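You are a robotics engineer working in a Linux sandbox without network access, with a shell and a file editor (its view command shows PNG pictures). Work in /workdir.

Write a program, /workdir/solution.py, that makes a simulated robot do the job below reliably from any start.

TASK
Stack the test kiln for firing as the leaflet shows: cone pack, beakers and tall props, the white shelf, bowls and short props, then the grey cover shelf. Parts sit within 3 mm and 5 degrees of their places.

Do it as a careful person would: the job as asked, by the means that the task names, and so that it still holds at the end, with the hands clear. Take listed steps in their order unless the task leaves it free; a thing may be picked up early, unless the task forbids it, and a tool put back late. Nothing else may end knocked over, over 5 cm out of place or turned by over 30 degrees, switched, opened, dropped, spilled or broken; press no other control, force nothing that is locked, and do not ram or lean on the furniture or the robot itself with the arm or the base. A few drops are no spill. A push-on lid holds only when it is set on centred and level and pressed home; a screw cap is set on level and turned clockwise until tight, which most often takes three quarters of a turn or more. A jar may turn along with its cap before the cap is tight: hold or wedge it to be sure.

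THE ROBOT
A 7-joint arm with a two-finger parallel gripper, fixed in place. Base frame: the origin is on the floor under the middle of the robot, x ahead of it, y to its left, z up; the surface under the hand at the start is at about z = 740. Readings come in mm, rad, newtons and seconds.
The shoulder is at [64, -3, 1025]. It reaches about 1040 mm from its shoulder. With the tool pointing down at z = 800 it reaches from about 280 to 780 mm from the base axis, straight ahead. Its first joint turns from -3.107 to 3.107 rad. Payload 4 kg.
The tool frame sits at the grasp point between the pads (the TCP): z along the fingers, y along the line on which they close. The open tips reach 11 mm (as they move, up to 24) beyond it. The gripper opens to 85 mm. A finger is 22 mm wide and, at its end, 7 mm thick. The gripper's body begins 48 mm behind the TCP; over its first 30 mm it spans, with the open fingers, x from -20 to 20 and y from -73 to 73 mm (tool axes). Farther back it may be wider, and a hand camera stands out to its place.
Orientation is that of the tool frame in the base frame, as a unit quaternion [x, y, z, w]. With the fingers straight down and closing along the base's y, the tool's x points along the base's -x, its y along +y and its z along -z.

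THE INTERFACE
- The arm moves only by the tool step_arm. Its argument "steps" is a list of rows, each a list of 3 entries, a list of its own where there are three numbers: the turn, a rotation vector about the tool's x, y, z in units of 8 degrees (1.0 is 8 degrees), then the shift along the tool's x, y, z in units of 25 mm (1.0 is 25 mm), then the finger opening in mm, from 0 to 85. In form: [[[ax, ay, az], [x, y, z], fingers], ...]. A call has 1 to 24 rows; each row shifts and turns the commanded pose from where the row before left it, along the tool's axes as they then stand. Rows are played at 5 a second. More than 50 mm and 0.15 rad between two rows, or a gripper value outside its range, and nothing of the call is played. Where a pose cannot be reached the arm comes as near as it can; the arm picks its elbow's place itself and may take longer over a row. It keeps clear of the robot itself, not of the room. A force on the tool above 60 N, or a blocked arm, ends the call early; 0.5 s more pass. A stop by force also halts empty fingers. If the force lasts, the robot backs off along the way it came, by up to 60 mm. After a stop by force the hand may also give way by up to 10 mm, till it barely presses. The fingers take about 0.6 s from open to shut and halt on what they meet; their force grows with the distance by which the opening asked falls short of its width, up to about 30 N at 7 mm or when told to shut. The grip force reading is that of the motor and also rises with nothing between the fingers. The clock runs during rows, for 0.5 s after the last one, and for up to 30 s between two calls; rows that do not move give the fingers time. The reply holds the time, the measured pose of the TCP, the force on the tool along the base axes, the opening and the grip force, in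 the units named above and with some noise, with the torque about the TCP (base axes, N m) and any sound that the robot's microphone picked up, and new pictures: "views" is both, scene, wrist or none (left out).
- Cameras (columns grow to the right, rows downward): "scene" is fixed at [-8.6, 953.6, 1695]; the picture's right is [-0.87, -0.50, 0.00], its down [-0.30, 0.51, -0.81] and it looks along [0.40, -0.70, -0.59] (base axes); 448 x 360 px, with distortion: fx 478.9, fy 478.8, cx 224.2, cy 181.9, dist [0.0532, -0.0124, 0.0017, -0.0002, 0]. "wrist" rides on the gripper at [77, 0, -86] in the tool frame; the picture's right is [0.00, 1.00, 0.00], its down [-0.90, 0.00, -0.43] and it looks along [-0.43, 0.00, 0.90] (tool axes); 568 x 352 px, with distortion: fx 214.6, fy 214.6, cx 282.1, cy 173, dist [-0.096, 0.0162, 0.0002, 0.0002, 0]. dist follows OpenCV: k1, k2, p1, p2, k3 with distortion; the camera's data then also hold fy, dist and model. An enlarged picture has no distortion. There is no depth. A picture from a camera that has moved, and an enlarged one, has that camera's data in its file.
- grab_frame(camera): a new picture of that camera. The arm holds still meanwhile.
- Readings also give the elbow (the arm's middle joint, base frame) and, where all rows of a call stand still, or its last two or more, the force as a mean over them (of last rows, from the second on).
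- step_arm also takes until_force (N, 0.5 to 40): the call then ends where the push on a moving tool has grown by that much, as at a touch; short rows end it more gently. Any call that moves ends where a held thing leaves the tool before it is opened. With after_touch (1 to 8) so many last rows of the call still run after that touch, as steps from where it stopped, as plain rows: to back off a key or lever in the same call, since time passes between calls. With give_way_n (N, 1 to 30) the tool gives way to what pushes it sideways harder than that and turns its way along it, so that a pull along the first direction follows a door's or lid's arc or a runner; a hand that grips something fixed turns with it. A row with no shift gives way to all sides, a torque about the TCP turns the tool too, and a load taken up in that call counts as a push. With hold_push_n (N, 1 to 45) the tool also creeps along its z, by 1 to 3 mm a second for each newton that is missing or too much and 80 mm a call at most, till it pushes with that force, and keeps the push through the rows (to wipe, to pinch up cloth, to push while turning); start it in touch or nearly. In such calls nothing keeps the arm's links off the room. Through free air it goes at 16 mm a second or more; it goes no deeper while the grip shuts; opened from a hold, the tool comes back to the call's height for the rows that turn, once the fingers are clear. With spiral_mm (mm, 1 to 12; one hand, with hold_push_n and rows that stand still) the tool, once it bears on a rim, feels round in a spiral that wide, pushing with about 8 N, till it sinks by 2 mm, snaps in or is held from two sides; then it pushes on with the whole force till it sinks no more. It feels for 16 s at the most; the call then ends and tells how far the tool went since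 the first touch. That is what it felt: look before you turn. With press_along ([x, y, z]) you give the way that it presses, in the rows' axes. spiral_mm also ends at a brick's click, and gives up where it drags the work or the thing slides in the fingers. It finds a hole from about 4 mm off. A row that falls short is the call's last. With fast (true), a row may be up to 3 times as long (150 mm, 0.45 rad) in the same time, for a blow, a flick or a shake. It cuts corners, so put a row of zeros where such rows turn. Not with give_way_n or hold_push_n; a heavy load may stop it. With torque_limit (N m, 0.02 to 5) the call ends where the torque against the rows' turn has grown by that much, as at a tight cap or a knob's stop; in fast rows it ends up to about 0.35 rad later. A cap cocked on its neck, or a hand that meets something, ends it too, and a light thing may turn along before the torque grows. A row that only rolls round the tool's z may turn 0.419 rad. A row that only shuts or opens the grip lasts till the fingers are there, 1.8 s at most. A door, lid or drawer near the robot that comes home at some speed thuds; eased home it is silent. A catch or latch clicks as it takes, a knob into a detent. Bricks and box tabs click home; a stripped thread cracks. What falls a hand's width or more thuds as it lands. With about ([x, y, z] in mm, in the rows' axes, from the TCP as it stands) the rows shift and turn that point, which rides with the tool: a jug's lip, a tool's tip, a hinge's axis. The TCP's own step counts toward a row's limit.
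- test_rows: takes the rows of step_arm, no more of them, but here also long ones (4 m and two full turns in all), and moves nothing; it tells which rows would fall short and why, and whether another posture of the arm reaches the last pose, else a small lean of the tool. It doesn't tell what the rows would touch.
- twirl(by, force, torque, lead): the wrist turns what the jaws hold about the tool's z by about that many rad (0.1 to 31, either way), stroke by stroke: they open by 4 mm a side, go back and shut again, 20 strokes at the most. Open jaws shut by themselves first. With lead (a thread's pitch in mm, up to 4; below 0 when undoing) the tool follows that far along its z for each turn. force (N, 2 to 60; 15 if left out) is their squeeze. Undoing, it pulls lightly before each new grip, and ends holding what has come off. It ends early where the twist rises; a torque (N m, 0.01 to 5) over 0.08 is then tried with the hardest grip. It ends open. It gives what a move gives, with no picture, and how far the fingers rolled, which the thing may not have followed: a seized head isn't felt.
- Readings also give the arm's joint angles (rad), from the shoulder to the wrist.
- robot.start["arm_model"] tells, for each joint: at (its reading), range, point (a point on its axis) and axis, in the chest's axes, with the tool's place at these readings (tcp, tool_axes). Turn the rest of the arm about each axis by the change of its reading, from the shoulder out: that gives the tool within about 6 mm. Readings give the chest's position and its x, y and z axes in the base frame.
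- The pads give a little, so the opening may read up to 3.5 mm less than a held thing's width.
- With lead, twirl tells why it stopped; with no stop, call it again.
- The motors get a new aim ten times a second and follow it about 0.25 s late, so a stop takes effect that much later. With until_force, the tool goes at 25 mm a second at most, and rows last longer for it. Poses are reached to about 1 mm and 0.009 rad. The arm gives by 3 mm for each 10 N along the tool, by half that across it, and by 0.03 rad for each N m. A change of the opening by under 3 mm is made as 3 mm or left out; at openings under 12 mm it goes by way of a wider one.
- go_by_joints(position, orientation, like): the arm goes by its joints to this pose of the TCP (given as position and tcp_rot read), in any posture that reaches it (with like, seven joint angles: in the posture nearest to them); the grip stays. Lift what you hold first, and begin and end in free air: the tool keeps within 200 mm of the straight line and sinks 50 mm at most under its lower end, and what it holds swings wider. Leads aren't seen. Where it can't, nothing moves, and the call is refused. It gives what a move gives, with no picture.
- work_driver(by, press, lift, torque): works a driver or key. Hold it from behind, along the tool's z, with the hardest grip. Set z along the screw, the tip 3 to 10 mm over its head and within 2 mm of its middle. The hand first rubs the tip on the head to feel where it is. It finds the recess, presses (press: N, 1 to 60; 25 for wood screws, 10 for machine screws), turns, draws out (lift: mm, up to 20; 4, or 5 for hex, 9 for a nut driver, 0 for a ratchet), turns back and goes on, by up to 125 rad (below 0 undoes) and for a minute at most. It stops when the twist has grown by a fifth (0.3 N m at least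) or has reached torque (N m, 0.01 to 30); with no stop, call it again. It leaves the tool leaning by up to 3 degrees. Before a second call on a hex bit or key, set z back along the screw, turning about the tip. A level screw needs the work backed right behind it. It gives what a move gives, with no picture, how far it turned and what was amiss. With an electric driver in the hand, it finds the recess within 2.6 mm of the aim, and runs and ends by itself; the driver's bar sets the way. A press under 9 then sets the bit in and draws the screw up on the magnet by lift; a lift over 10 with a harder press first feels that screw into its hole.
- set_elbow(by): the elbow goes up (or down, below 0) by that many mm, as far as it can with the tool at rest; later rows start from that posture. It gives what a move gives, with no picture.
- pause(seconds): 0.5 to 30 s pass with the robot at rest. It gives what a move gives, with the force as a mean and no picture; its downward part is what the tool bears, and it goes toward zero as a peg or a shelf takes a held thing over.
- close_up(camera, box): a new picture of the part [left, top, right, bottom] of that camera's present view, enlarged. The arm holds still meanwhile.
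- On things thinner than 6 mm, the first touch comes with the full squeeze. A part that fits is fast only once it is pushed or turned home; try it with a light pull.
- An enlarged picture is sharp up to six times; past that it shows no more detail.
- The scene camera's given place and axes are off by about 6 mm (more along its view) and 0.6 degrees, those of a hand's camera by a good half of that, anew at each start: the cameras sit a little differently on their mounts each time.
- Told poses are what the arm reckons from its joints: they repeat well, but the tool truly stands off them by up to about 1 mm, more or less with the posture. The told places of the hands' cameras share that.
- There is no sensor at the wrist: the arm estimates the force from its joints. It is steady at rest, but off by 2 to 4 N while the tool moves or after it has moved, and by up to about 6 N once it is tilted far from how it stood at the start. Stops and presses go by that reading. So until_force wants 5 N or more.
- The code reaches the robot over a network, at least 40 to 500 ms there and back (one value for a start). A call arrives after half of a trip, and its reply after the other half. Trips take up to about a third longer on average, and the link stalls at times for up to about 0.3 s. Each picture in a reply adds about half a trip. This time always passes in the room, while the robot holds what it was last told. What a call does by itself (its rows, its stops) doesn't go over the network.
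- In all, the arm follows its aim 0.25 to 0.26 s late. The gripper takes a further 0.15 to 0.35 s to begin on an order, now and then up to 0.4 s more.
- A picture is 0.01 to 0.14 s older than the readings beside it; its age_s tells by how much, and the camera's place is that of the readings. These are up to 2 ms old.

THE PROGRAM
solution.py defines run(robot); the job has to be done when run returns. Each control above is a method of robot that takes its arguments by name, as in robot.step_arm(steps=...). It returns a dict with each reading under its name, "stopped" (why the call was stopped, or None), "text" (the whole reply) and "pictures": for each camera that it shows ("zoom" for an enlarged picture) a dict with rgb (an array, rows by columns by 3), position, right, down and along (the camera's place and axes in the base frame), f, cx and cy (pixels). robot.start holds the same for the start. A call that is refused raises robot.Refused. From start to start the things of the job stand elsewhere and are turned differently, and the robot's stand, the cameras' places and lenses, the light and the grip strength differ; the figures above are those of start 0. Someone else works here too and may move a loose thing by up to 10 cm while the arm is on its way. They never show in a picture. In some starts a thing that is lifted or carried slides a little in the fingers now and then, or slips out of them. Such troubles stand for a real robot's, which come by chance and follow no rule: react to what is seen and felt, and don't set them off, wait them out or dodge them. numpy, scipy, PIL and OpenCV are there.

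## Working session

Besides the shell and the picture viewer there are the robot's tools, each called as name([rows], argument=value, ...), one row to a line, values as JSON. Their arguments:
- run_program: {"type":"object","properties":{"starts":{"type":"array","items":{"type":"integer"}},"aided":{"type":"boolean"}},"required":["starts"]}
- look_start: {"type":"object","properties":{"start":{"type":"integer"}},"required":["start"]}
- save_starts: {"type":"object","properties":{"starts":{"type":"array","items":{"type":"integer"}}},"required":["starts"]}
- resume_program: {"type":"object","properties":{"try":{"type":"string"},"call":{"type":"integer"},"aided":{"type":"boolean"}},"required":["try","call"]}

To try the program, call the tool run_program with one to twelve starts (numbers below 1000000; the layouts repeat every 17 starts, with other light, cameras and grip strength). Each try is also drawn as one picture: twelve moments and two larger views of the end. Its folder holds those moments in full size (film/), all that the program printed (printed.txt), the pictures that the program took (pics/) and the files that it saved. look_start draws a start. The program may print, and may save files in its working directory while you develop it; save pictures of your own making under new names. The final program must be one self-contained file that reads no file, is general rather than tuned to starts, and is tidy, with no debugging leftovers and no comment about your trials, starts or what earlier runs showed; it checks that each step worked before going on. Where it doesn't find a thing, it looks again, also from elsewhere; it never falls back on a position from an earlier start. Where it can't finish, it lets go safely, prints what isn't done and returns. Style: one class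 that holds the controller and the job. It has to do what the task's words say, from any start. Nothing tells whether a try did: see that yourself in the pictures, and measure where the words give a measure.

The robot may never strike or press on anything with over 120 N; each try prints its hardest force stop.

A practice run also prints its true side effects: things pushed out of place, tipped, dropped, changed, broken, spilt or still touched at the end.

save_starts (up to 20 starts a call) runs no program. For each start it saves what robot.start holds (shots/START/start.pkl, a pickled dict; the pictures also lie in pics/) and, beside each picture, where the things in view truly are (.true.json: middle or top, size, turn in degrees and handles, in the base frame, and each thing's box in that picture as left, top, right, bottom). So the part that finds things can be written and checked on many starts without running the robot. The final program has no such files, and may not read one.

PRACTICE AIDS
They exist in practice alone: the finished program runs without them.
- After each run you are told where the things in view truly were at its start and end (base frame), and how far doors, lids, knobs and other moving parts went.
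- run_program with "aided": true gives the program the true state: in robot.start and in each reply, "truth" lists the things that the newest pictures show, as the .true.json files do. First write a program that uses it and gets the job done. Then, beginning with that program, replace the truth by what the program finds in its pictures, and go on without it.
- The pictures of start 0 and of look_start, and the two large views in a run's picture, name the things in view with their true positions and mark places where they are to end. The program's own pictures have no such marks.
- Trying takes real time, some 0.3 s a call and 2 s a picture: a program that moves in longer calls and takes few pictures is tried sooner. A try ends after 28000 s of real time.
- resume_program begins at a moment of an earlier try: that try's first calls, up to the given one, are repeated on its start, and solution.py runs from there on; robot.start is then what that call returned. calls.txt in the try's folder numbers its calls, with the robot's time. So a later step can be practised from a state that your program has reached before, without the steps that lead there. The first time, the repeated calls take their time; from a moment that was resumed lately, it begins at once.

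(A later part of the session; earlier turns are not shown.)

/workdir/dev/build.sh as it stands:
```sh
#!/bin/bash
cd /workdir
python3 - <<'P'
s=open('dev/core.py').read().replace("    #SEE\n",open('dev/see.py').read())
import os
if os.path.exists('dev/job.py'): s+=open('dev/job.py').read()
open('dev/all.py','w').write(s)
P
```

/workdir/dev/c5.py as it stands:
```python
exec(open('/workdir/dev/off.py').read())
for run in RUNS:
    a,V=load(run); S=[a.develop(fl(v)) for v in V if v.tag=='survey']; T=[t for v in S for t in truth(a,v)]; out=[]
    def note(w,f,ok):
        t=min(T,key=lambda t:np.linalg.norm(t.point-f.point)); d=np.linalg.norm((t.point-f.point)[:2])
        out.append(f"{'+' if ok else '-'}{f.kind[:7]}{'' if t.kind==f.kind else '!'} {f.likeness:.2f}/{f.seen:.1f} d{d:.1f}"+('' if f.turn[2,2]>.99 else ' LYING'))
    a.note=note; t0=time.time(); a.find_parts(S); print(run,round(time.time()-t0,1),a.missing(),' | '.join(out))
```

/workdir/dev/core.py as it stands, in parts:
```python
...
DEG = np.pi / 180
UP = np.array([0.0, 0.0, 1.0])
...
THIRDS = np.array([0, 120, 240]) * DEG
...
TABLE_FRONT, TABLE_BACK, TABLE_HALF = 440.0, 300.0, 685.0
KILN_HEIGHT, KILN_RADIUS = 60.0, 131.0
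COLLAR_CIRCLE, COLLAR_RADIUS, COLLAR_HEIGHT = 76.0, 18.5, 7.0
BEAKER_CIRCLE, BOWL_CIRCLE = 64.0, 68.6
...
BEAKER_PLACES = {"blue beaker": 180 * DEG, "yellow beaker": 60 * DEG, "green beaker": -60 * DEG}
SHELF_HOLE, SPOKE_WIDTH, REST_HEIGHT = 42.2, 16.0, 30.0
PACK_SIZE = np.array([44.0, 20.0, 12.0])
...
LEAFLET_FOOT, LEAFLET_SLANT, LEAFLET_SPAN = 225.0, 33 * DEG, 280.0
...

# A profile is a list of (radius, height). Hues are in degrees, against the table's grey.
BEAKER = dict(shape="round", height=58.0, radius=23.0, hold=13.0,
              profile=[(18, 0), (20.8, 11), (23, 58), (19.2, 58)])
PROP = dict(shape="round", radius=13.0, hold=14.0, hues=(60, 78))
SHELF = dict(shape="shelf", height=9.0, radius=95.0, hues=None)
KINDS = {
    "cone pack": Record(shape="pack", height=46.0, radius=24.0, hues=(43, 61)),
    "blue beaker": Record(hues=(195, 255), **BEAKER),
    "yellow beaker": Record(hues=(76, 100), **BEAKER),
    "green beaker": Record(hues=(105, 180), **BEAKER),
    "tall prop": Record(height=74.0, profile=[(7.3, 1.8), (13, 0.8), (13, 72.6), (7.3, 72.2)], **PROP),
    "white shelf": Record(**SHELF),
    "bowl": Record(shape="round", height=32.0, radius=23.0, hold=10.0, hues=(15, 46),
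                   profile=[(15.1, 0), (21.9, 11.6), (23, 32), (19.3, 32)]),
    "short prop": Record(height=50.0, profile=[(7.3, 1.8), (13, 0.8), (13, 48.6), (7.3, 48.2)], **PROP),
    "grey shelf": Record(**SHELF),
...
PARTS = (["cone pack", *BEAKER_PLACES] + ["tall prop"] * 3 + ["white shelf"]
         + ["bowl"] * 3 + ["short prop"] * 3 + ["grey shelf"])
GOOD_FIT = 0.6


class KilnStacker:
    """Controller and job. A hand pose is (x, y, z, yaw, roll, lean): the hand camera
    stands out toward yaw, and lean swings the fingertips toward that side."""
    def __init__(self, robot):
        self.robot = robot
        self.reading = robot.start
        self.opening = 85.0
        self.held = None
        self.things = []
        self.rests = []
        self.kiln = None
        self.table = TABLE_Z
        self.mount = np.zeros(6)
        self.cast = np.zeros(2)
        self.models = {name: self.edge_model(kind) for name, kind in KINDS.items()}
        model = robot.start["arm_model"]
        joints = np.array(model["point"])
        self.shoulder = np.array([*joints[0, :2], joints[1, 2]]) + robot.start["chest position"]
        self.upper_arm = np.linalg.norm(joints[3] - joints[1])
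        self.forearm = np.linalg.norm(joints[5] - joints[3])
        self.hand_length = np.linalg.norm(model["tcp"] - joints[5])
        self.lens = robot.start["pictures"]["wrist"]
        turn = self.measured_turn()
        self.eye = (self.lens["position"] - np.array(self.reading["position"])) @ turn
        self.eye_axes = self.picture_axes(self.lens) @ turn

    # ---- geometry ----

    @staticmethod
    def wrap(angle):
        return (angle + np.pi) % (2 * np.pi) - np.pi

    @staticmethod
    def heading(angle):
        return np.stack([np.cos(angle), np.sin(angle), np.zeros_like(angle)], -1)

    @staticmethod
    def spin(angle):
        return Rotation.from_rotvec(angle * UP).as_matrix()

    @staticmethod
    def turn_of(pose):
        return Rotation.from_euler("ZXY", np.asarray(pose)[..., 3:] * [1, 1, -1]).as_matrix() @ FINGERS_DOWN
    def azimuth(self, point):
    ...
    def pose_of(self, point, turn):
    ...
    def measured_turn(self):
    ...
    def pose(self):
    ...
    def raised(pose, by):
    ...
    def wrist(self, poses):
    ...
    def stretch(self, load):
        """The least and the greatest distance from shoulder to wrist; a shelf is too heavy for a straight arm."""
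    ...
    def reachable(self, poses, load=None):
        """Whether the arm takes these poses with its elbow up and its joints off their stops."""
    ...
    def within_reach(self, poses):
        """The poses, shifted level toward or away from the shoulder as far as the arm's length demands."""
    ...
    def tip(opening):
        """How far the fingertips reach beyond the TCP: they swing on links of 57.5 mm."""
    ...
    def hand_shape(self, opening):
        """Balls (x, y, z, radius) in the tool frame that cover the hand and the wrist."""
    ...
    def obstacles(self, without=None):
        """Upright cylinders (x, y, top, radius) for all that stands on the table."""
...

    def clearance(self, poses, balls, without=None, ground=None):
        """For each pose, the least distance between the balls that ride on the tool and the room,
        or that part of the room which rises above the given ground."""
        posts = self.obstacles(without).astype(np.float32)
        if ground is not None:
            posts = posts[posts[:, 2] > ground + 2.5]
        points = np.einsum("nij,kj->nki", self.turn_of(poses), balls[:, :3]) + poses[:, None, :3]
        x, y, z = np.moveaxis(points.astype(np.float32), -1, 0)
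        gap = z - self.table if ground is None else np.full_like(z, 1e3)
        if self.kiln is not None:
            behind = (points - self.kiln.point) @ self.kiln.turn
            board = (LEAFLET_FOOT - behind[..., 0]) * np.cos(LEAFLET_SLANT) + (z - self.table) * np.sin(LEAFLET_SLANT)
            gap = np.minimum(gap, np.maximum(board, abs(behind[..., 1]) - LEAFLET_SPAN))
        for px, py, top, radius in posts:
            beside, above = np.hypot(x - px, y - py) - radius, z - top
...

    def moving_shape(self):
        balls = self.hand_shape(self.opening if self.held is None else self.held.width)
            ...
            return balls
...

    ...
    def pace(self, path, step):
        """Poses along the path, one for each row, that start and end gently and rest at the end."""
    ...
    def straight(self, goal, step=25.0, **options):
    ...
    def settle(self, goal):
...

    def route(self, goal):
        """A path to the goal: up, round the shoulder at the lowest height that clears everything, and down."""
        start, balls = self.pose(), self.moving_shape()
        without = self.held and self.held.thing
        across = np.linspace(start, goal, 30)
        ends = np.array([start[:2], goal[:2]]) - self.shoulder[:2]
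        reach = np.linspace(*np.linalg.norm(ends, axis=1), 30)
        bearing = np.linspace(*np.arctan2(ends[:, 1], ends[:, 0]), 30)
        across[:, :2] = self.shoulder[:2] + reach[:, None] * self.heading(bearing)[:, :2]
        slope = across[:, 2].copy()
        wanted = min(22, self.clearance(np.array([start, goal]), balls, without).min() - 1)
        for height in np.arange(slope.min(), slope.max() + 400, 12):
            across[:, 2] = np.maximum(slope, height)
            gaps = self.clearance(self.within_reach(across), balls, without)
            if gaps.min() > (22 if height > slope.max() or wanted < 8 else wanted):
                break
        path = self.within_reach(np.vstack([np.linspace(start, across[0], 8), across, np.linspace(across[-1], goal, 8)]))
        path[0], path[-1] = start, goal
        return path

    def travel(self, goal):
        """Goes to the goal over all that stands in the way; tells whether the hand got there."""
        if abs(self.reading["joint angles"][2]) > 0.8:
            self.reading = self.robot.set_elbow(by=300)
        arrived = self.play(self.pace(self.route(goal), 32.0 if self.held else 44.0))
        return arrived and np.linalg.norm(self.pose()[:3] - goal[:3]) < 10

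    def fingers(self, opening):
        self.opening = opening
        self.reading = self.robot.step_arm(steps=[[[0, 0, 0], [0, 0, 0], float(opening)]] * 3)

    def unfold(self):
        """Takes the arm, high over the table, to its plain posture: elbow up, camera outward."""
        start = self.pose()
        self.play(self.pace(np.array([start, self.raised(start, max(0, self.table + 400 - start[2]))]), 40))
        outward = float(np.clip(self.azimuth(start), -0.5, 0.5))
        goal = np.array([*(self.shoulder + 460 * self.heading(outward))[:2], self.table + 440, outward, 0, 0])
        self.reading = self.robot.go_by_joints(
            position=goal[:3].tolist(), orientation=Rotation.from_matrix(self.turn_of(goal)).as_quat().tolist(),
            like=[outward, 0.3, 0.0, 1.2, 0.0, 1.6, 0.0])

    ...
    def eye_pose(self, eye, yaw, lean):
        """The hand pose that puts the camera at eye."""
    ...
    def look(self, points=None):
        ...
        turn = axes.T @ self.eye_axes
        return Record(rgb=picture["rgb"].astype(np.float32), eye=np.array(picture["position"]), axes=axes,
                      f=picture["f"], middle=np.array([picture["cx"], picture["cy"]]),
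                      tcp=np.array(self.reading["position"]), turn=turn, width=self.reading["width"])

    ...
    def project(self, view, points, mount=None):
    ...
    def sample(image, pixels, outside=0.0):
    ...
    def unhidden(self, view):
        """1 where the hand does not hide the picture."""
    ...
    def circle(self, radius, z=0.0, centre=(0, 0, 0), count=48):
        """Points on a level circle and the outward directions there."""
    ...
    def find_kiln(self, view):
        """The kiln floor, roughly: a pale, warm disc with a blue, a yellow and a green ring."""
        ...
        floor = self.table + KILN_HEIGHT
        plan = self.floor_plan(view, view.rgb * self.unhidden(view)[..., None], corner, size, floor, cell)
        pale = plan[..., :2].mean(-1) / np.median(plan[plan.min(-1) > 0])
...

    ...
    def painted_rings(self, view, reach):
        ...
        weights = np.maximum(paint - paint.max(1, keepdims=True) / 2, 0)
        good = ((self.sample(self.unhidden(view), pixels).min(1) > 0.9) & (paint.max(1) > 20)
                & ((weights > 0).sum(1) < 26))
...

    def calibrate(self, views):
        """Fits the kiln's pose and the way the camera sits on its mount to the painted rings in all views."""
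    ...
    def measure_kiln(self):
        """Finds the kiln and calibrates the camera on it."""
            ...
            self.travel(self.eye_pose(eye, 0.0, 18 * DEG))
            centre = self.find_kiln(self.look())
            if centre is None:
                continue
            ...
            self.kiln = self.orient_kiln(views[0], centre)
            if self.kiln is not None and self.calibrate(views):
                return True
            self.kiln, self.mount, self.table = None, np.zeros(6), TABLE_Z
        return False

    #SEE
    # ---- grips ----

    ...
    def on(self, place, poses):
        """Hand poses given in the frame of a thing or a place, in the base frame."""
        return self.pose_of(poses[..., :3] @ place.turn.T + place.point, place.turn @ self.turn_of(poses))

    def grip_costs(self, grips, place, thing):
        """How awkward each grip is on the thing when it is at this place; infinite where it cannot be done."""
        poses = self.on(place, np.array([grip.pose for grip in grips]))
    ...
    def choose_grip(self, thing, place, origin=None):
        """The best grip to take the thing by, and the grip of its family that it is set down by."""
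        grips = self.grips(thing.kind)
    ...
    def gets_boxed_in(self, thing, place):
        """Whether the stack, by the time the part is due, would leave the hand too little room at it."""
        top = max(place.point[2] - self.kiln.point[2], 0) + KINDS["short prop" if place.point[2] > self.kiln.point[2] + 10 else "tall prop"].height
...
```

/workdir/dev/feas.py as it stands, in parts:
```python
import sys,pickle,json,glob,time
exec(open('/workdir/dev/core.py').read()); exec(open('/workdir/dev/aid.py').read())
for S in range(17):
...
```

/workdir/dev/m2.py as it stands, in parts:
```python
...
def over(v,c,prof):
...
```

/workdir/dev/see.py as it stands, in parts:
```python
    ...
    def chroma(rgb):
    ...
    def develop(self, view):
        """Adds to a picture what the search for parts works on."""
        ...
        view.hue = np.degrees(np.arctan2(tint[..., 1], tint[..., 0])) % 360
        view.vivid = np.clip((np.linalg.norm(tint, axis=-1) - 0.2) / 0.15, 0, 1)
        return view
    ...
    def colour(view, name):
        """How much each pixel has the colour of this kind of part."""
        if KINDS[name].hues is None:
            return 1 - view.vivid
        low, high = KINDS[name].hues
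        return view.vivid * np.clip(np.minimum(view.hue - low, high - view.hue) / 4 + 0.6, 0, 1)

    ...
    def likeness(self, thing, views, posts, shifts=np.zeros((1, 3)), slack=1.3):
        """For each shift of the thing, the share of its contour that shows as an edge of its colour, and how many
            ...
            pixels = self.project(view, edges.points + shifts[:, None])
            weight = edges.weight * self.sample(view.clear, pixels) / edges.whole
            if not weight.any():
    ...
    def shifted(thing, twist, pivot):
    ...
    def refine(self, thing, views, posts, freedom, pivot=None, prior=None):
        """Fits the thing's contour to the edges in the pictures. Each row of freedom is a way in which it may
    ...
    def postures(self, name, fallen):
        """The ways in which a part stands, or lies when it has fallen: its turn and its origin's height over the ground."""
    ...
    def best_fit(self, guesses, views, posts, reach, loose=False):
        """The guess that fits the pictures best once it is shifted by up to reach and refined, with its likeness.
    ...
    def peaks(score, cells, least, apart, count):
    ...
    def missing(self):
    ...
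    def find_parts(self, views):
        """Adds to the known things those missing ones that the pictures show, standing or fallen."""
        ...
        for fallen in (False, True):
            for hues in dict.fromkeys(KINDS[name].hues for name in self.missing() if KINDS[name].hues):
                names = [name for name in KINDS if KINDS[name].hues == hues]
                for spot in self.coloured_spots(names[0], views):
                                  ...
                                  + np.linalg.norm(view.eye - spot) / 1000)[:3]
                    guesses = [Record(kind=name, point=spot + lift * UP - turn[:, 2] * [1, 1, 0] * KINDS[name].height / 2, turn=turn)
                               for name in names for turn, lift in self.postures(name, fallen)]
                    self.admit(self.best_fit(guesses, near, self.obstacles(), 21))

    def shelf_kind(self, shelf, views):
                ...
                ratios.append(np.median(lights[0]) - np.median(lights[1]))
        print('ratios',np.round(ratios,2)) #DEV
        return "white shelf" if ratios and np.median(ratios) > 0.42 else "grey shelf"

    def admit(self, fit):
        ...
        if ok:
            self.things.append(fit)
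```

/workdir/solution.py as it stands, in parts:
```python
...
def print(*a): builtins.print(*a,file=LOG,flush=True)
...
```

```bash
cd /workdir && python3 - <<'E'
s=open('dev/core.py').read()
# colours
s=s.replace("hues=(60, 78)","colour=(60, 78, 0.2)").replace("hues=None","colour=None").replace("hues=(43, 61)","colour=(43, 61, 0.2)").replace("hues=(195, 255)","colour=(195, 255, 0.1)").replace("hues=(76, 100)","colour=(76, 100, 0.2)").replace("hues=(105, 180)","colour=(105, 180, 0.07)").replace("hues=(15, 46)","colour=(15, 46, 0.17)")
s=s.replace("# A profile is a list of (radius, height). Hues are in degrees, against the table's grey.","# A profile is a list of (radius, height). A colour is a range of hue in degrees and a least saturation.")
# cut the grip section: it moves to job.py
a=s.index("    # ---- grips ----"); s=s[:a].rstrip('\n')+'\n'
# clearance
a=s.index("    def clearance("); b=s.index("    def moving_shape")
s=s[:a]+'''    def carried(self, poses, balls):
        return np.einsum("nij,kj->nki", self.turn_of(poses), balls[:, :3]) + poses[:, None, :3]

    def lowest(self, poses, balls):
        return (self.carried(poses, balls)[..., 2] - balls[:, 3]).min(1)

    def clearance(self, poses, balls, without=None, ground=-np.inf):
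        """For each pose, the least distance between the balls that ride on the tool and all that rises above the ground."""
        posts = self.obstacles(without).astype(np.float32)
        points = self.carried(poses, balls)
        x, y, z = np.moveaxis(points.astype(np.float32), -1, 0)
        gap = np.full_like(z, 1e3)
        if self.kiln is not None:
            behind = (points - self.kiln.point) @ self.kiln.turn
            board = (LEAFLET_FOOT - behind[..., 0]) * np.cos(LEAFLET_SLANT) + (z - self.table) * np.sin(LEAFLET_SLANT)
            gap = np.maximum(board, abs(behind[..., 1]) - LEAFLET_SPAN)
        for px, py, top, radius in posts[posts[:, 2] > ground + 2.5]:
            beside, above = np.hypot(x - px, y - py) - radius, z - top
            gap = np.minimum(gap, np.where((beside > 0) & (above > 0), np.hypot(beside, above), np.maximum(beside, above)))
        return (gap - balls[:, 3]).min(1)

'''+s[b:]
a=s.index("    def route("); b=s.index("    def fingers(")
s=s[:a]+'''    def route(self, goal):
        """A path to the goal: up, round the shoulder at the lowest height that clears everything, and down."""
        start, balls = self.pose(), self.moving_shape()
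        without = self.held and self.held.thing
        across = np.linspace(start, goal, 30)
        ends = np.array([start[:2], goal[:2]]) - self.shoulder[:2]
        reach = np.linspace(*np.linalg.norm(ends, axis=1), 30)
        bearing = np.linspace(*np.arctan2(ends[:, 1], ends[:, 0]), 30)
        across[:, :2] = self.shoulder[:2] + reach[:, None] * self.heading(bearing)[:, :2]
        slope = across[:, 2].copy()
        for height in np.arange(slope.min(), slope.max() + 400, 10):
            across[:, 2] = np.maximum(slope, height)
            poses = self.within_reach(across)
            if (self.lowest(poses, balls).min() > self.table + KINDS["tall prop"].height + 12
                    and self.clearance(poses, balls, without).min() > (27 if self.held else 18)):
                break
        path = self.within_reach(np.vstack([np.linspace(start, across[0], 8), across, np.linspace(across[-1], goal, 8)]))
        path[0], path[-1] = start, goal
        return path

    def travel(self, goal):
        """Goes to the goal over all that stands in the way; tells whether the hand got there."""
        for attempt in range(3):
            if attempt == 2:
                self.unfold()
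            elif abs(self.reading["joint angles"][2]) > 0.8:
                self.reading = self.robot.set_elbow(by=300)
            arrived = self.play(self.pace(self.route(goal), 32.0 if self.held else 44.0))
            if self.held and not self.holds():
                return False
            if arrived and self.near(self.pose(), goal, 10, 0.08):
                return True
        return False

    def near(self, pose, other, shift, turn):
        return np.linalg.norm(pose[:3] - other[:3]) < shift and np.linalg.norm(self.wrap(pose[3:] - other[3:])) < turn

    def descend(self, goal, height):
        """Lines up at this height over the goal and goes down to it, or until the hand meets something."""
        path = np.array([self.pose(), self.raised(goal, height), goal])
        return self.play(self.pace(path, 5.0), until_force=12) and self.settle(goal)

    def rise(self, by, step=10.0):
        return self.straight(self.within_reach(self.raised(self.pose(), by)), step)

    def holds(self):
        return self.reading["width"] > self.held.width - 6

'''+s[b:]
s=s.replace('''        start = self.pose()
        self.play(self.pace(np.array([start, self.raised(start, max(0, self.table + 400 - start[2]))]), 40))
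''','''        start = self.pose()
        self.rise(max(0, self.table + 400 - start[2]), 40)
''')
s=s.replace('''        return Record(rgb=picture["rgb"].astype(np.float32), eye=np.array(picture["position"]), axes=axes,
                      f=picture["f"], middle=np.array([picture["cx"], picture["cy"]]),
                      tcp=np.array(self.reading["position"]), turn=turn, width=self.reading["width"])''','''        return self.develop(Record(rgb=picture["rgb"].astype(np.float32), eye=np.array(picture["position"]), axes=axes,
                                   f=picture["f"], middle=np.array([picture["cx"], picture["cy"]]),
                                   tcp=np.array(self.reading["position"]), turn=turn, width=self.reading["width"]))''')
s=s.replace("self.unhidden(view)[..., None]","view.clear[..., None]").replace("self.sample(self.unhidden(view), pixels)","self.sample(view.clear, pixels)")
s=s.replace("            centre = self.find_kiln(self.look())\n","            overview = self.look()\n            centre = self.find_kiln(overview)\n")
s=s.replace('''            if self.kiln is not None and self.calibrate(views):
''','''            if self.kiln is not None and self.calibrate(views):
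                table = self.project(overview, np.vstack([self.circle(r, -KILN_HEIGHT, centre)[0] for r in (170, 200, 230)]))
                self.cast = np.median(self.chroma(self.sample(overview.rgb, table)[self.sample(overview.clear, table) > 0.9]), 0)
''')
s=s.replace("        self.rests = []\n","        self.rests = []\n        self.places = []\n")
open('dev/core.py','w').write(s)
s=open('dev/see.py').read()
s=s.replace("view.vivid = np.clip((np.linalg.norm(tint, axis=-1) - 0.2) / 0.15, 0, 1)","view.saturation = np.linalg.norm(tint, axis=-1)")
s=s.replace('''        if KINDS[name].hues is None:
            return 1 - view.vivid
        low, high = KINDS[name].hues
        return view.vivid * np.clip(''','''        if KINDS[name].colour is None:
            return np.ones_like(view.hue)
        low, high, pale = KINDS[name].colour
        return np.clip((view.saturation / pale - 1) / 0.75, 0, 1) * np.clip(''')
s=s.replace(".hues",".colour").replace("for hues in","for colour in").replace("== hues]","== colour]")
s=s.replace("        print('ratios',np.round(ratios,2)) #DEV\n","").replace("> 0.42 else","> 0.47 else")
s=s.replace('''        if ok:
            self.things.append(fit)
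''','''        if ok:
            fit.place, fit.inspected = None, False
            self.things.append(fit)
''')
open('dev/see.py','w').write(s)
E
cat > dev/job.py <<'E'
    # ---- keeping track of the parts ----

    @staticmethod
    def upright(thing):
        return thing.turn[2, 2] > 0.99

    def span(self, thing):
        """The heights of the thing's lowest and highest points."""
        heights = self.models[thing.kind][:, :3] @ thing.turn[2] + thing.point[2]
        return heights.min() - COLLAR_HEIGHT * (KINDS[thing.kind].shape == "shelf"), heights.max()

    def frame(self, thing, margin):
        """Points round the thing that a close look has to take in."""
        kind = KINDS[thing.kind]
        return np.vstack([self.circle(kind.radius + margin, z, count=8)[0] for z in (-margin / 2, kind.height + margin / 2)]) @ thing.turn.T + thing.point

    def forget(self, thing):
        self.things = [other for other in self.things if other is not thing]

    def update(self, thing, views, reach, loose=False):
        """Measures the thing anew in these pictures; tells whether it is there, or None if they do not show its place."""
        guesses = [thing]
        if KINDS[thing.kind].shape == "pack" and self.upright(thing) and not thing.inspected:
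            guesses.append(Record(kind=thing.kind, point=thing.point, turn=thing.turn @ self.spin(np.pi)))
        posts = self.obstacles(thing)
        if self.likeness(thing, views, posts)[1][0] < 0.2:
            return None
        fit = self.best_fit(guesses, views, posts, reach, loose)
        self.note('update', fit, thing) #DEV
        if fit.likeness < GOOD_FIT:
            return False
        thing.point, thing.turn = fit.point, fit.turn
        return True

    def view_from(self, point, side, height, points=None):
        """A picture of the point from this height over it and this far to its left, or from as much higher as is safe."""
        outward = self.azimuth(point)
        eye = point + height * UP + side * self.heading(outward + np.pi / 2)
        poses = np.array([self.eye_pose(eye + lift * UP, outward, lean * DEG) for lift in range(0, 200, 25) for lean in (14, 28, 0)])
        fine = self.reachable(poses) & (self.clearance(poses, self.moving_shape()) > 25)
        self.travel(poses[fine.argmax() if fine.any() else -3])
        return self.look(points)

    def inspect(self, thing):
        """Measures the thing from two sides, with its height and tilt if it has fallen; tells whether it is there."""
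        self.opening = 85.0
        height = 330 if KINDS[thing.kind].shape == "shelf" else 200
        views = [self.view_from(self.middle(thing), side, height, self.frame(thing, 16)) for side in (70, -70)]
        there = self.update(thing, views, 9, loose=not self.upright(thing))
        thing.inspected = True
        return there is not False

    def review(self, views):
        """Checks the known things against wide pictures and looks for the missing ones in them."""
        for thing in sorted(self.things, key=lambda thing: -thing.point[2]):
            before = thing.point, thing.turn
            there = self.update(thing, views, 6)
            if there is False:
                self.forget(thing)
            elif np.linalg.norm(thing.point - before[0]) < 4.5:
                thing.point, thing.turn = before
            else:
                thing.place, thing.inspected = None, False
        self.find_parts(views)

    def survey(self):
        """Looks over the whole table, and again from other places while parts are missing; tells whether all are found."""
        for spots, height in SURVEYS:
            views = []
            for x, y in spots:
                self.travel(self.eye_pose(self.kiln.point + self.kiln.turn @ (x, y, height), 0.0, 14 * DEG))
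                self.opening = 85.0
                views.append(self.look())
            self.review(views)
            if not self.missing():
                return True
        return False

    def search(self, thing):
        """Looks for a thing that is not where it was."""
        self.forget(thing)
        self.rise(max(0, self.table + 200 - self.pose()[2]), 25)
        self.opening = 85.0
        self.find_parts([self.view_from(thing.point, side, 340) for side in (90, -90)])
        if self.missing():
            self.survey()

    # ---- grips ----

    def grips(self, name, turning):
        """The ways to hold a part, as hand poses in its own frame: from above, or also from the side to turn it over.
        Grips of one family are alike but for the part's symmetry."""
        kind, grips = KINDS[name], []
        leans = np.arange(-180, 180, 7.5) if turning else np.arange(-10, 56, 2.5 if kind.shape == "shelf" else 5)
        for lean in leans * DEG:
            fingers = np.array([np.sin(lean), 0, -np.cos(lean)])
            if kind.shape == "round":
                holds = [(0.62 * kind.height, 4), (0.62 * kind.height, 10)] if turning else [(kind.height - kind.hold, kind.hold)]
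                grips += [(height * UP + fingers * depth, yaw, lean, 2 * kind.radius, 16, (lean, depth), (depth < 5) / 2)
                          for height, depth in holds for yaw in np.arange(0, 360, 10) * DEG]
            elif kind.shape == "pack":
                for yaw, width in zip(np.arange(4) * np.pi / 2, PACK_SIZE[[1, 0, 1, 0]]):
                    grips += [(np.array([ahead * np.sin(lean), 0, 2.5 + 11 * abs(np.sin(lean))]), yaw, lean, width, 16,
                               (lean, yaw, ahead), (width == PACK_SIZE[0]) / 2 + (5 - ahead) / 10) for ahead in (5, -1)]
            elif 0 <= lean < 42 * DEG:
                depth = max(2, 13 - 22 * np.sin(lean))
                sunk = 22 * np.cos(lean) + (depth + 22 * np.sin(lean)) * np.tan(lean)
                inner = 4.7 + min(3, (32.4 - sunk) / 2)
                for side, front in ((0, inner + sunk), (np.pi, -inner)):
                    tips = np.array([front - 11 * np.cos(lean), 0, kind.height - depth - 11 * np.sin(lean)])
                    grips += [(tips, yaw + side, lean, SPOKE_WIDTH, 7, (lean, side), 0) for yaw in THIRDS]
        return [Record(pose=np.array([*self.spin(yaw) @ (tips - self.tip(width) * np.array([np.sin(lean), 0, -np.cos(lean)])), yaw, 0, lean]),
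                       width=width, opening=width + play, family=family, cost=cost)
                for tips, yaw, lean, width, play, family, cost in grips]

    def on(self, place, poses):
        """Hand poses given in the frame of a thing or a place, in the base frame."""
        return self.pose_of(poses[..., :3] @ place.turn.T + place.point, place.turn @ self.turn_of(poses))

    def grip_costs(self, grips, place, thing):
        """How awkward each grip is on the thing when it is at this place; infinite where it cannot be done."""
        poses = self.on(place, np.array([grip.pose for grip in grips]))
        headroom = 30 if KINDS[thing.kind].shape == "shelf" else 60
        possible = ((abs(poses[:, 4]) < 0.45) & (abs(poses[:, 5]) < 1.2)
                    & self.reachable(poses, thing) & self.reachable(self.raised(poses, headroom), thing))
        ground = self.span(place)[0]
        gaps = np.full(len(grips), -1.0)
        for width, opening in {(grip.width, grip.opening) for grip in grips}:
            these = possible & np.array([grip.width == width for grip in grips])
            these[these] = self.lowest(poses[these], self.hand_shape(width)) > ground + 1.2
            if these.any():
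                gaps[these] = self.clearance(poses[these], self.hand_shape(opening), thing, max(ground, place.point[2] * self.upright(place)))
        twist = abs(poses[:, 3] - self.azimuth(poses))
        strain = np.maximum(np.linalg.norm(self.wrist(poses), axis=1) - self.stretch(None)[1] + 20, 0) / 40
        costs = 0.5 * twist**2 + 8 * poses[:, 4] ** 2 + 2 * poses[:, 5] ** 2 + strain + 6 * np.exp(-np.maximum(gaps, 0) / 4)
        return np.where(gaps > 1, costs, np.inf)

    def choose_grip(self, thing, place, origin=None):
        """The best grip to take the thing by, and the grip of its family that it is set down by."""
        origin = origin or thing
        grips = self.grips(thing.kind, min(origin.turn[2, 2], place.turn[2, 2]) < 0.8)
        taking, setting = self.grip_costs(grips, origin, thing), self.grip_costs(grips, place, thing)
        best = {}
        for index in np.argsort(-setting):
            best[grips[index].family] = index
        costs = taking + [setting[best[grip.family]] + grip.cost for grip in grips]
        if np.isinf(costs.min()):
            return None
        grip = grips[costs.argmin()]
        return Record(taking=grip, setting=grips[best[grip.family]], cost=costs.min())

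    def spare_spots(self, thing):
        """Spots on the open table with room for the thing, the best first."""
        posts = self.obstacles(thing)
        spots = np.vstack([self.shoulder + reach * self.heading(np.arange(-70, 71, 5) * DEG) for reach in range(400, 660, 50)])
        spots[:, 2] = self.table
        radius = KINDS[thing.kind].radius
        spots = spots[(spots[:, 0] > self.kiln.point[0] - TABLE_FRONT + 70 + radius) & (abs(spots[:, 1] - self.kiln.point[1]) < 560)]
        room = (np.linalg.norm(spots[:, None, :2] - posts[:, :2], axis=-1) - posts[:, 3]).min(1) - radius
        merit = np.minimum(room, 70 if self.upright(thing) else 130) - 0.03 * np.linalg.norm(spots - thing.point, axis=1)
        spots = self.peaks(np.where(room > 15, merit, -np.inf), spots, -np.inf, 90, 5)
        if KINDS[thing.kind].shape == "shelf":
            empty = [np.array(rest[:3]) for rest in self.rests if all(
                np.linalg.norm((other.point - rest[:3])[:2]) > radius + KINDS[other.kind].radius for other in self.things if other is not thing)]
            spots = empty + [spot + COLLAR_HEIGHT * UP for spot in spots]
        return spots

    def spare_place(self, thing, place):
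        """Where and how to set the thing down so that it gets nearer to being put in its place: standing if that can
        be done, else lying so that it can be stood up next."""
        yaws = np.arange(0, 360, 30) * DEG if KINDS[thing.kind].shape != "round" else [0.0]
        spots = self.spare_spots(thing)
        for lying in (False, True)[:1 + (thing.turn[2, 2] < 0.8)]:
            for spot in spots:
                standing = [Record(kind=thing.kind, point=spot, turn=self.spin(yaw)) for yaw in yaws]
                steps = [(step, [place]) for step in standing]
                if lying:
                    steps = [(self.resting(thing.kind, spot, *posture), standing[::3]) for posture in self.postures(thing.kind, True)[:24:3]]
                options = []
                for step, goals in steps:
                    there = self.choose_grip(thing, step)
                    onward = [self.choose_grip(thing, goal, step) for goal in goals if there]
                    options += [(there.cost + plan.cost, step) for plan in onward if plan]
                    if there and not lying and not any(onward):
                        options.append((there.cost + 20, step))
                if options:
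                    return min(options, key=lambda option: option[0])[1]
        return None

    def gets_boxed_in(self, thing):
        """Whether the stack, by the time the part is due, would leave the hand too little room at it."""
        top = max(place.point[2] for place in self.places if place.kind == thing.kind) + 55
        grips = self.grips(thing.kind, False)
        now = self.grip_costs(grips, thing, thing).min()
        self.rests.append((*self.kiln.point[:2], top, KINDS["white shelf"].radius))
        later = self.grip_costs(grips, thing, thing).min()
        self.rests.pop()
        return later > now + 1.2

    # ---- moving one part ----

    def approach(self, thing, place):
        """Brings the open hand just over the thing and aims it by a close look; gives the grips to use, or None."""
        for _ in range(3):
            plan = self.choose_grip(thing, place)
            if plan is None:
                return None
            grip = plan.taking
            aim = self.on(thing, grip.pose)
            height = self.span(thing)[1] + 9 - self.lowest(aim[None], self.hand_shape(grip.opening))[0]
            self.opening = min(self.opening, grip.opening)
            if not self.travel(self.raised(aim, height)):
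                return None
            self.fingers(grip.opening)
            if self.update(thing, [self.look(self.frame(thing, 10))], 6) is False:
                self.search(thing)
                return None
            if self.near(self.on(thing, grip.pose), aim, 6, 0.12) and np.isfinite(self.grip_costs([grip], thing, thing)[0]):
                plan.height = height
                return plan
        return None

    def take(self, thing, plan):
        """Grips the thing and lifts it off; tells whether it is in the hand."""
        grip = plan.taking
        if self.descend(self.on(thing, grip.pose), plan.height - 3):
            self.fingers(0.0)
            self.note('shut', thing) #DEV
            if abs(self.reading["width"] - grip.width + 1) < 4:
                turn = self.measured_turn()
                point = turn.T @ (thing.point - self.reading["position"])
                self.held = Record(thing=thing, width=self.reading["width"], turn=self.turn_of(grip.pose).T, point=point)
                self.held.point[1] = 0.0
                if KINDS[thing.kind].shape == "shelf" and abs(thing.point[2] - self.table - REST_HEIGHT) < 4 and len(self.rests) < 2:
                    self.rests.append((*thing.point, REST_RADIUS))
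                thing.place = None
                self.rise(20, 8)
                return True
            self.fingers(grip.opening)
        self.rise(plan.height + 10)
        self.search(thing)
        return False

    def in_hand(self):
        turn = self.measured_turn()
        return Record(kind=self.held.thing.kind, point=self.reading["position"] + turn @ self.held.point, turn=turn @ self.held.turn)

    def measure_held(self):
        """Looks at how the part sits in the fingers, in which it may have slid or swung."""
        thing, tcp, turn = self.in_hand(), np.array(self.reading["position"]), self.measured_turn()
        view, posts = self.look(np.vstack([self.frame(thing, 8), self.frame(thing, 8) - 18 * UP])), self.obstacles(self.held.thing)
        ahead, across, _ = turn.T
        level = np.cross(across, UP)
        freedom = np.array([[*8 * UP, 0, 0, 0], [*1.0 * level, 0, 0, 0], [*0.3 * across, 0, 0, 0],
                            [0, 0, 0, *0.04 * across], [0, 0, 0, *0.01 * level], [0, 0, 0, *0.01 * UP]])
        slides = np.arange(-26, 5, 1.5)
        fits = []
        for swing in (0, -1.5, 1.5, -3, 3, -5, 5, -8, 8):
            swung = self.shifted(thing, swing * freedom[3], tcp)
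            slide = slides[self.likeness(swung, [view], posts, slides[:, None] * UP, 1.5)[0].argmax()]
            fit = self.refine(thing, [view], posts, freedom, tcp, np.array([slide / 8, 0, 0, swing, 0, 0]))
            fit.likeness = self.likeness(fit, [view], posts, slack=0.8)[0][0] - 0.005 * abs(swing)
            fits.append(fit)
        fit = max(fits, key=lambda fit: fit.likeness)
        self.note('held', fit, thing) #DEV
        if fit.likeness > 0.5:
            self.held.point, self.held.turn = turn.T @ (fit.point - tcp), turn.T @ fit.turn

    def set_down(self, place, plan):
        """Sets the held part down at the place and lets go; tells whether it got there."""
        thing = self.held.thing
        wanted = self.turn_of(self.on(place, plan.setting.pose)) @ self.turn_of(plan.taking.pose).T

        def goal():
            turn = wanted @ self.held.turn.T
            return self.pose_of(place.point - 0.3 * UP - turn @ self.held.point, turn)

        if not self.travel(self.raised(goal(), 30)):
            return False
        for attempt in range(3):
            self.measure_held()
            self.descend(goal(), 12)
            self.note('down', self.in_hand(), place) #DEV
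            if not self.holds():
                return False
            if self.pose()[2] < goal()[2] + 2.5 or attempt == 2:
                break
            self.rise(goal()[2] + 30 - self.pose()[2])
        self.fingers(plan.setting.opening)
        self.held = None
        thing.point, thing.turn = place.point, wanted
        self.rise(self.span(thing)[1] + 22 - self.lowest(self.pose()[None], self.hand_shape(self.opening))[0], 12)
        return True

    def let_go(self):
        """Puts what the hand still holds back where it came from, or else straight down."""
        if self.holds():
            thing = self.held.thing
            turn = thing.turn @ self.held.turn.T
            goal = self.pose_of(thing.point - turn @ self.held.point, turn)
            if not self.travel(self.raised(goal, 30)):
                goal = self.raised(self.pose(), self.table - self.span(self.in_hand())[0])
            self.descend(goal, min(12, self.pose()[2] - goal[2]))
        self.fingers(min(self.held.width + 14, 85))
        self.forget(self.held.thing)
        self.held = None
        self.rise(max(60, self.table + 200 - self.pose()[2]), 20)

    def offset(self, thing, place):
        """How far the thing is from the place, as a share of what is allowed."""
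        shape, swing = KINDS[thing.kind].shape, place.turn.T @ thing.turn
        period = {"round": 1e-9, "pack": 2 * np.pi, "shelf": 120 * DEG}[shape]
        yaw = (np.arctan2(swing[1, 0], swing[0, 0]) + period / 2) % period - period / 2
        tilt = np.arccos(np.clip(swing[2, 2], -1, 1))
        return max(np.linalg.norm(thing.point - place.point) / 3, np.hypot(yaw, tilt) / (5 * DEG))

    def carry(self, thing, place):
        """Moves the thing to the place, and sees afterward where it is."""
        self.note('carry', thing, place) #DEV
        plan = self.approach(thing, place)
        if plan is None or not self.take(thing, plan):
            return
        if not self.set_down(place, plan):
            self.let_go()
            self.survey()
            return
        thing.inspected = self.upright(thing) and thing.inspected and not KINDS[thing.kind].shape == "pack"
        if self.update(thing, [self.look(self.frame(thing, 12))], 9) is False:
            self.forget(thing)
            self.survey()

    # ---- the job ----

    def lay_out(self):
        """The places of all parts, in the order in which they are filled."""
        shelf = KINDS["tall prop"].height
        upper = shelf + KINDS["white shelf"].height
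        polar = ([(0, 0, 0)] + [(BEAKER_CIRCLE, a, 0) for a in BEAKER_PLACES.values()] + [(COLLAR_CIRCLE, a, 0) for a in THIRDS]
                 + [(0, 0, shelf)] + [(BOWL_CIRCLE, a + 60 * DEG, upper) for a in THIRDS] + [(COLLAR_CIRCLE, a, upper) for a in THIRDS]
                 + [(0, 0, upper + KINDS["short prop"].height)])
        for name, (radius, bearing, z) in zip(PARTS, polar):
            point = self.kiln.point + self.kiln.turn @ (radius * self.heading(np.float64(bearing)) + z * UP)
            turn = self.kiln.turn @ self.spin(-np.pi / 2 * (name == "cone pack"))
            self.places.append(Record(kind=name, point=point, turn=turn, tries=0))

    def open_places(self):
        """The places still to be filled. A part counts as placed when it is well within the tolerance, or just
        within it after several tries."""
        for place in self.places:
            for thing in self.things:
                if thing.kind == place.kind and thing.place is None and self.offset(thing, place) < (0.65 if place.tries < 3 else 0.9):
                    thing.place = place
        return [place for place in self.places if not any(thing.place is place for thing in self.things)]

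    def target(self, place):
        """The place as it is aimed at: what stands on the white shelf goes by where that shelf has come to lie."""
        shelf = next(thing for thing in self.things if thing.kind == "white shelf")
        if shelf.place is None or place.point[2] < shelf.point[2] + 5:
            return place
        yaw = np.arctan2(*(shelf.place.turn.T @ shelf.turn)[1::-1, 0])
        moved = shelf.point + self.spin((yaw + 60 * DEG) % (120 * DEG) - 60 * DEG) @ (place.point - shelf.place.point)
        share = 0.5 if place.kind == "bowl" else 1.0
        return Record(kind=place.kind, point=place.point + share * (moved - place.point) * [1, 1, 0], turn=place.turn)

    def check_stack(self):
        """Looks closely at the stack; tells whether all that was placed and can be seen is still in its place."""
        placed = [thing for thing in self.things if thing.place]
        top = max(self.span(thing)[1] for thing in placed)
        centre = np.array([*self.kiln.point[:2], top])
        points = np.vstack([self.circle(110, z, centre, 12)[0] for z in (0, -70)])
        self.opening = 85.0
        views = [self.view_from(centre, side, 220, points) for side in (80, -80)]
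        sound = True
        for thing in placed:
            if self.update(thing, views, 6) is False:
                self.forget(thing)
                sound = False
            elif self.offset(thing, thing.place) > 0.9:
                thing.place, sound = None, False
        return sound

    def in_the_way(self, place):
        """The highest part on the kiln that has to come off before this place can be filled, if any."""
        on_kiln = [thing for thing in self.things if np.linalg.norm((self.middle(thing) - self.kiln.point)[:2]) < KILN_RADIUS]
        blocking = [thing for thing in on_kiln if (thing.point[2] > place.point[2] + 30 if thing.place else thing.kind != place.kind)]
        return max(blocking, key=lambda thing: self.span(thing)[1], default=None)

    def next_move(self, place):
        """The part to move next and where to, for this place to be filled."""
        loose = [thing for thing in self.things if thing.place is None]
        thing = self.in_the_way(place) or next(
            (thing for thing in loose if thing.kind != place.kind and KINDS[thing.kind].shape == "round"
             and self.upright(thing) and self.gets_boxed_in(thing) and self.spare_place(thing, place)), None)
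        if thing is not None:
            return thing, None
        stack = np.linalg.norm([(thing.point - self.kiln.point)[:2] for thing in loose], axis=1)
        return min((pair for pair in zip(loose, stack) if pair[0].kind == place.kind), key=lambda pair: pair[1])[0], self.target(place)

    def stack(self):
        """Fills the places in their order; gives the reason if it cannot go on."""
        if not self.measure_kiln():
            return "the kiln was not found"
        self.lay_out()
        for _ in range(45):
            if self.missing() and not self.survey():
                return "not found: " + ", ".join(self.missing())
            waiting = self.open_places()
            if (not waiting or KINDS[waiting[0].kind].shape == "shelf") and not self.check_stack():
                continue
            if not waiting:
                return None
            place = waiting[0]
            thing, goal = self.next_move(place)
            doubtful = not self.upright(thing) or KINDS[thing.kind].shape == "pack"
            if doubtful and not thing.inspected and not self.inspect(thing):
                self.search(thing)
                continue
            if goal is None or thing.turn[2, 2] < 0.8 or self.choose_grip(thing, goal) is None:
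                goal = self.spare_place(thing, next(place for place in self.places if place.kind == thing.kind))
                if goal is None:
                    return f"the hand finds no way to take the {thing.kind}"
            else:
                place.tries += 1
            self.carry(thing, goal)
        return "too many tries"

    def run(self):
        try:
            self.unfold()
            trouble = self.stack()
            self.opening = 85.0
            self.unfold()
        except self.robot.Refused as refusal:
            trouble = f"a move was refused ({refusal})"
            if self.held:
                self.let_go()
        if trouble:
            undone = [place.kind for place in self.open_places()] if self.places else PARTS
            print(f"Not finished: {trouble}. Not in place: {', '.join(undone)}.")
        else:
            print("The kiln is stacked.")


def run(robot):
    KilnStacker(robot).run()
E
python3 - <<'E'
s=open('/workdir/dev/core.py').read()
s=s.replace("SHELF_HOLE, SPOKE_WIDTH, REST_HEIGHT = 42.2, 16.0, 30.0","SHELF_HOLE, SPOKE_WIDTH, REST_HEIGHT, REST_RADIUS = 42.2, 16.0, 30.0, 60.0")
s=s.replace("GOOD_FIT = 0.6\n","""GOOD_FIT = 0.6
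# Rounds of camera places over the table, in the kiln's frame: (x, y) and the height.
SURVEYS = [([(-110, -300), (-110, 0), (-110, 280), (110, 230), (110, 0), (110, -270)], 330),
           ([(40, -470), (-200, -440), (-220, -150), (-220, 150), (-200, 440), (40, 450), (150, 130), (150, -130)], 300)]
""")
open('/workdir/dev/core.py','w').write(s)
s=open('/workdir/dev/see.py').read()
s=s.replace('''                    guesses = [Record(kind=name, point=spot + lift * UP - turn[:, 2] * [1, 1, 0] * KINDS[name].height / 2, turn=turn)
                               for name in names for turn, lift in self.postures(name, fallen)]
''','''                    guesses = [self.resting(name, spot, *posture) for name in names for posture in self.postures(name, fallen)]
''')
s=s.replace('''    @staticmethod
    def middle(thing):''','''    @staticmethod
    def resting(name, spot, turn, lift):
        """A part in this posture with its middle over the spot."""
        return Record(kind=name, point=spot + lift * UP - turn[:, 2] * [1, 1, 0] * KINDS[name].height / 2, turn=turn)

    @staticmethod
    def middle(thing):''')
open('/workdir/dev/see.py','w').write(s)
E
cat > dev/spy.py <<'E'


import pickle, time, builtins, traceback
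LOG=open('log.txt','w')
def log(*a): builtins.print(*a,file=LOG,flush=True)
NAMES={'tall kiln prop':'tall prop','short kiln prop':'short prop','white kiln shelf':'white shelf','grey cover shelf':'grey shelf','small pink bowl':'bowl'}
np.set_printoptions(precision=1,suppress=True,linewidth=200)
class Spy:
    def __init__(s,robot): s.r=robot; s.start=robot.start; s.Refused=robot.Refused; s.truth=[]; s.n=0
    def __getattr__(s,name):
        def f(**kw):
            r=getattr(s.r,name)(**kw); s.n+=1
            if r.get('truth') is not None and r.get('pictures'): s.truth=r['truth']
            extra=[l for l in r['text'].split('\n') if not l.startswith(('time_s','position','tcp_rot','wrist_','width','gripper_f','joint','elbow','chest','pictures','mean force','stops so far','stopped in'))]
            if name!='close_up' and (r.get('stopped') or extra): log('   CALL',s.n,name,r.get('time_s'),(r.get('stopped') or '')[:90],extra,r.get('position'),r.get('joint angles'),r.get('width'),r.get('wrist_force'))
            return r
        return f
class Dev(KilnStacker):
    views=[]
    def look(s,points=None):
        v=KilnStacker.look(s,points); import sys
        d=Record(**{k:x for k,x in vars(v).items() if k not in('tone','clear','hue','saturation')}); d.rgb=d.rgb.astype(np.uint8); d.truth=s.robot.truth; d.n=s.robot.n
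        f=sys._getframe(1); f=f.f_back if f.f_code.co_name=='view_from' else f; f=f.f_back if f.f_code.co_name=='<listcomp>' else f
        d.tag=f.f_code.co_name; d.things=[Record(kind=t.kind,point=t.point,turn=t.turn,placed=t.place is not None) for t in s.things]; d.held=s.held and Record(kind=s.held.thing.kind,point=s.held.point,turn=s.held.turn,width=s.held.width); d.rests=list(s.rests)
        s.views.append(d); return v
    def true(s,fit):
        c=[t for t in s.robot.truth if NAMES.get(t['name'],t['name'])==fit.kind]
        if not c: return ''
        m=s.middle(fit)+UP*{'white shelf':0,'grey shelf':-3.5}.get(fit.kind,0); t=min(c,key=lambda t:np.linalg.norm(np.array(t['centre'])-m))
        return f"| fit-true {m-t['centre']} tilt {t['tilt']} yaw {t['yaw']}"
    def note(s,what,a,b=None):
        tilt=lambda t:np.degrees(np.arccos(np.clip(t.turn[2,2],-1,1))); yaw=lambda t:np.degrees(np.arctan2(t.turn[1,0],t.turn[0,0]) if abs(t.turn[2,2])>.8 else np.arctan2(t.turn[1,2],t.turn[0,2]))
        n=s.robot.n; r=s.reading
        if what=='carry': log(f'{n} t={r["time_s"]} CARRY {a.kind} {a.point} tilt {tilt(a):.0f} yaw {yaw(a):.0f} -> {b.point} tilt {tilt(b):.0f}')
        elif what=='admit': log(f'  {n} admit {b} {a.kind} {a.point} tilt {tilt(a):.0f} yaw {yaw(a):.0f} like {a.likeness:.2f}/{a.seen:.1f}')
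        elif what=='shut': log(f'  {n} shut w={r["width"]} hand {np.degrees(s.pose()[3:])} F={r["wrist_force"]}')
        elif what=='down': log(f'  {n} down off {a.point-b.point} F={r["wrist_force"]} hand {np.degrees(s.pose()[3:])} J3={r["joint angles"][2]}')
        else: log(f'  {n} {what} {s.views[-1].tag} {a.kind} like {a.likeness:.2f} moved {a.point-b.point} turned {np.degrees(Rotation.from_matrix(a.turn@b.turn.T).as_rotvec())}',s.true(a))
def run(robot):
    a=Dev(Spy(robot)); t=time.time()
    try: a.run()
    except Exception: log(traceback.format_exc()); raise
    finally:
        pickle.dump(dict(views=a.views,mount=a.mount,kiln=a.kiln,cast=a.cast,start={k:v for k,v in robot.start.items()}),open('log.pkl','wb')); log('real',round(time.time()-t),'cpu',round(time.process_time()),'kiln',a.kiln and a.kiln.point)
E
dev/build.sh; python3 -m pyflakes dev/all.py; cat dev/all.py dev/spy.py > solution.py; python3 -c "
import ast;ast.parse(open('solution.py').read())"; wc -l dev/all.py; python3 dev/c5.py | cut -c1-400 | head -3
```

```text
1260 dev/all.py
006 4.4 [] +white s 0.96/3.1 d0.8 | +grey sh 0.96/3.8 d1.5 | -grey sh! 0.35/3.0 d125.6 | -grey sh 0.24/0.3 d219.7 | -white s! 0.24/1.4 d185.4 | -grey sh! 0.42/2.0 d198.6 | +cone pa 0.79/2.7 d0.7 | +blue be 0.88/2.3 d1.2 | +yellow  0.92/3.0 d1.0 | +green b 0.91/3.0 d1.3 | +tall pr 0.98/3.0 d1.5 | +short p 0.98/3.0 d1.4 | +tall pr 0.98/2.3 d1.6 | +short p 0.98/3.0 d0.7 | +tall pr 0.98/3.0 d1.0 | +sh
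007 4.3 [] +white s 0.96/3.7 d1.9 | +grey sh 0.95/3.6 d1.9 | -grey sh! 0.46/4.4 d29.0 | -grey sh! 0.28/0.6 d265.5 | -grey sh! 0.45/2.2 d124.8 | -grey sh! 0.20/0.6 d148.5 | +cone pa 0.87/2.6 d1.6 | +blue be 0.95/2.5 d2.3 | +yellow  0.98/3.0 d2.5 | +green b 0.95/3.0 d2.2 | +short p 0.98/3.0 d1.9 | +short p 0.93/3.0 d1.9 | +short p 0.95/3.0 d1.8 | +tall pr 0.98/3.0 d1.6 | +tall pr 0.96/2.6 d2.0 | -sh
012_start1/ 4.4 [] +white s 0.96/4.1 d2.5 | +grey sh 0.96/3.9 d3.2 | -grey sh! 0.43/3.7 d48.2 | -grey sh! 0.23/0.4 d155.4 | -grey sh! 0.44/2.1 d110.9 | -grey sh! 0.39/2.9 d86.7 | +cone pa 0.89/2.9 d1.7 | +blue be 0.98/3.0 d2.4 | +yellow  0.90/2.6 d2.1 | +green b 0.94/3.0 d2.2 | +tall pr 0.98/3.0 d3.1 | +tall pr 0.98/3.0 d2.4 | +short p 0.98/3.0 d3.3 | +short p 0.98/3.0 d1.7 | +short p 0.96/2.9 d2.
python3.13: No module named pyflakes
```

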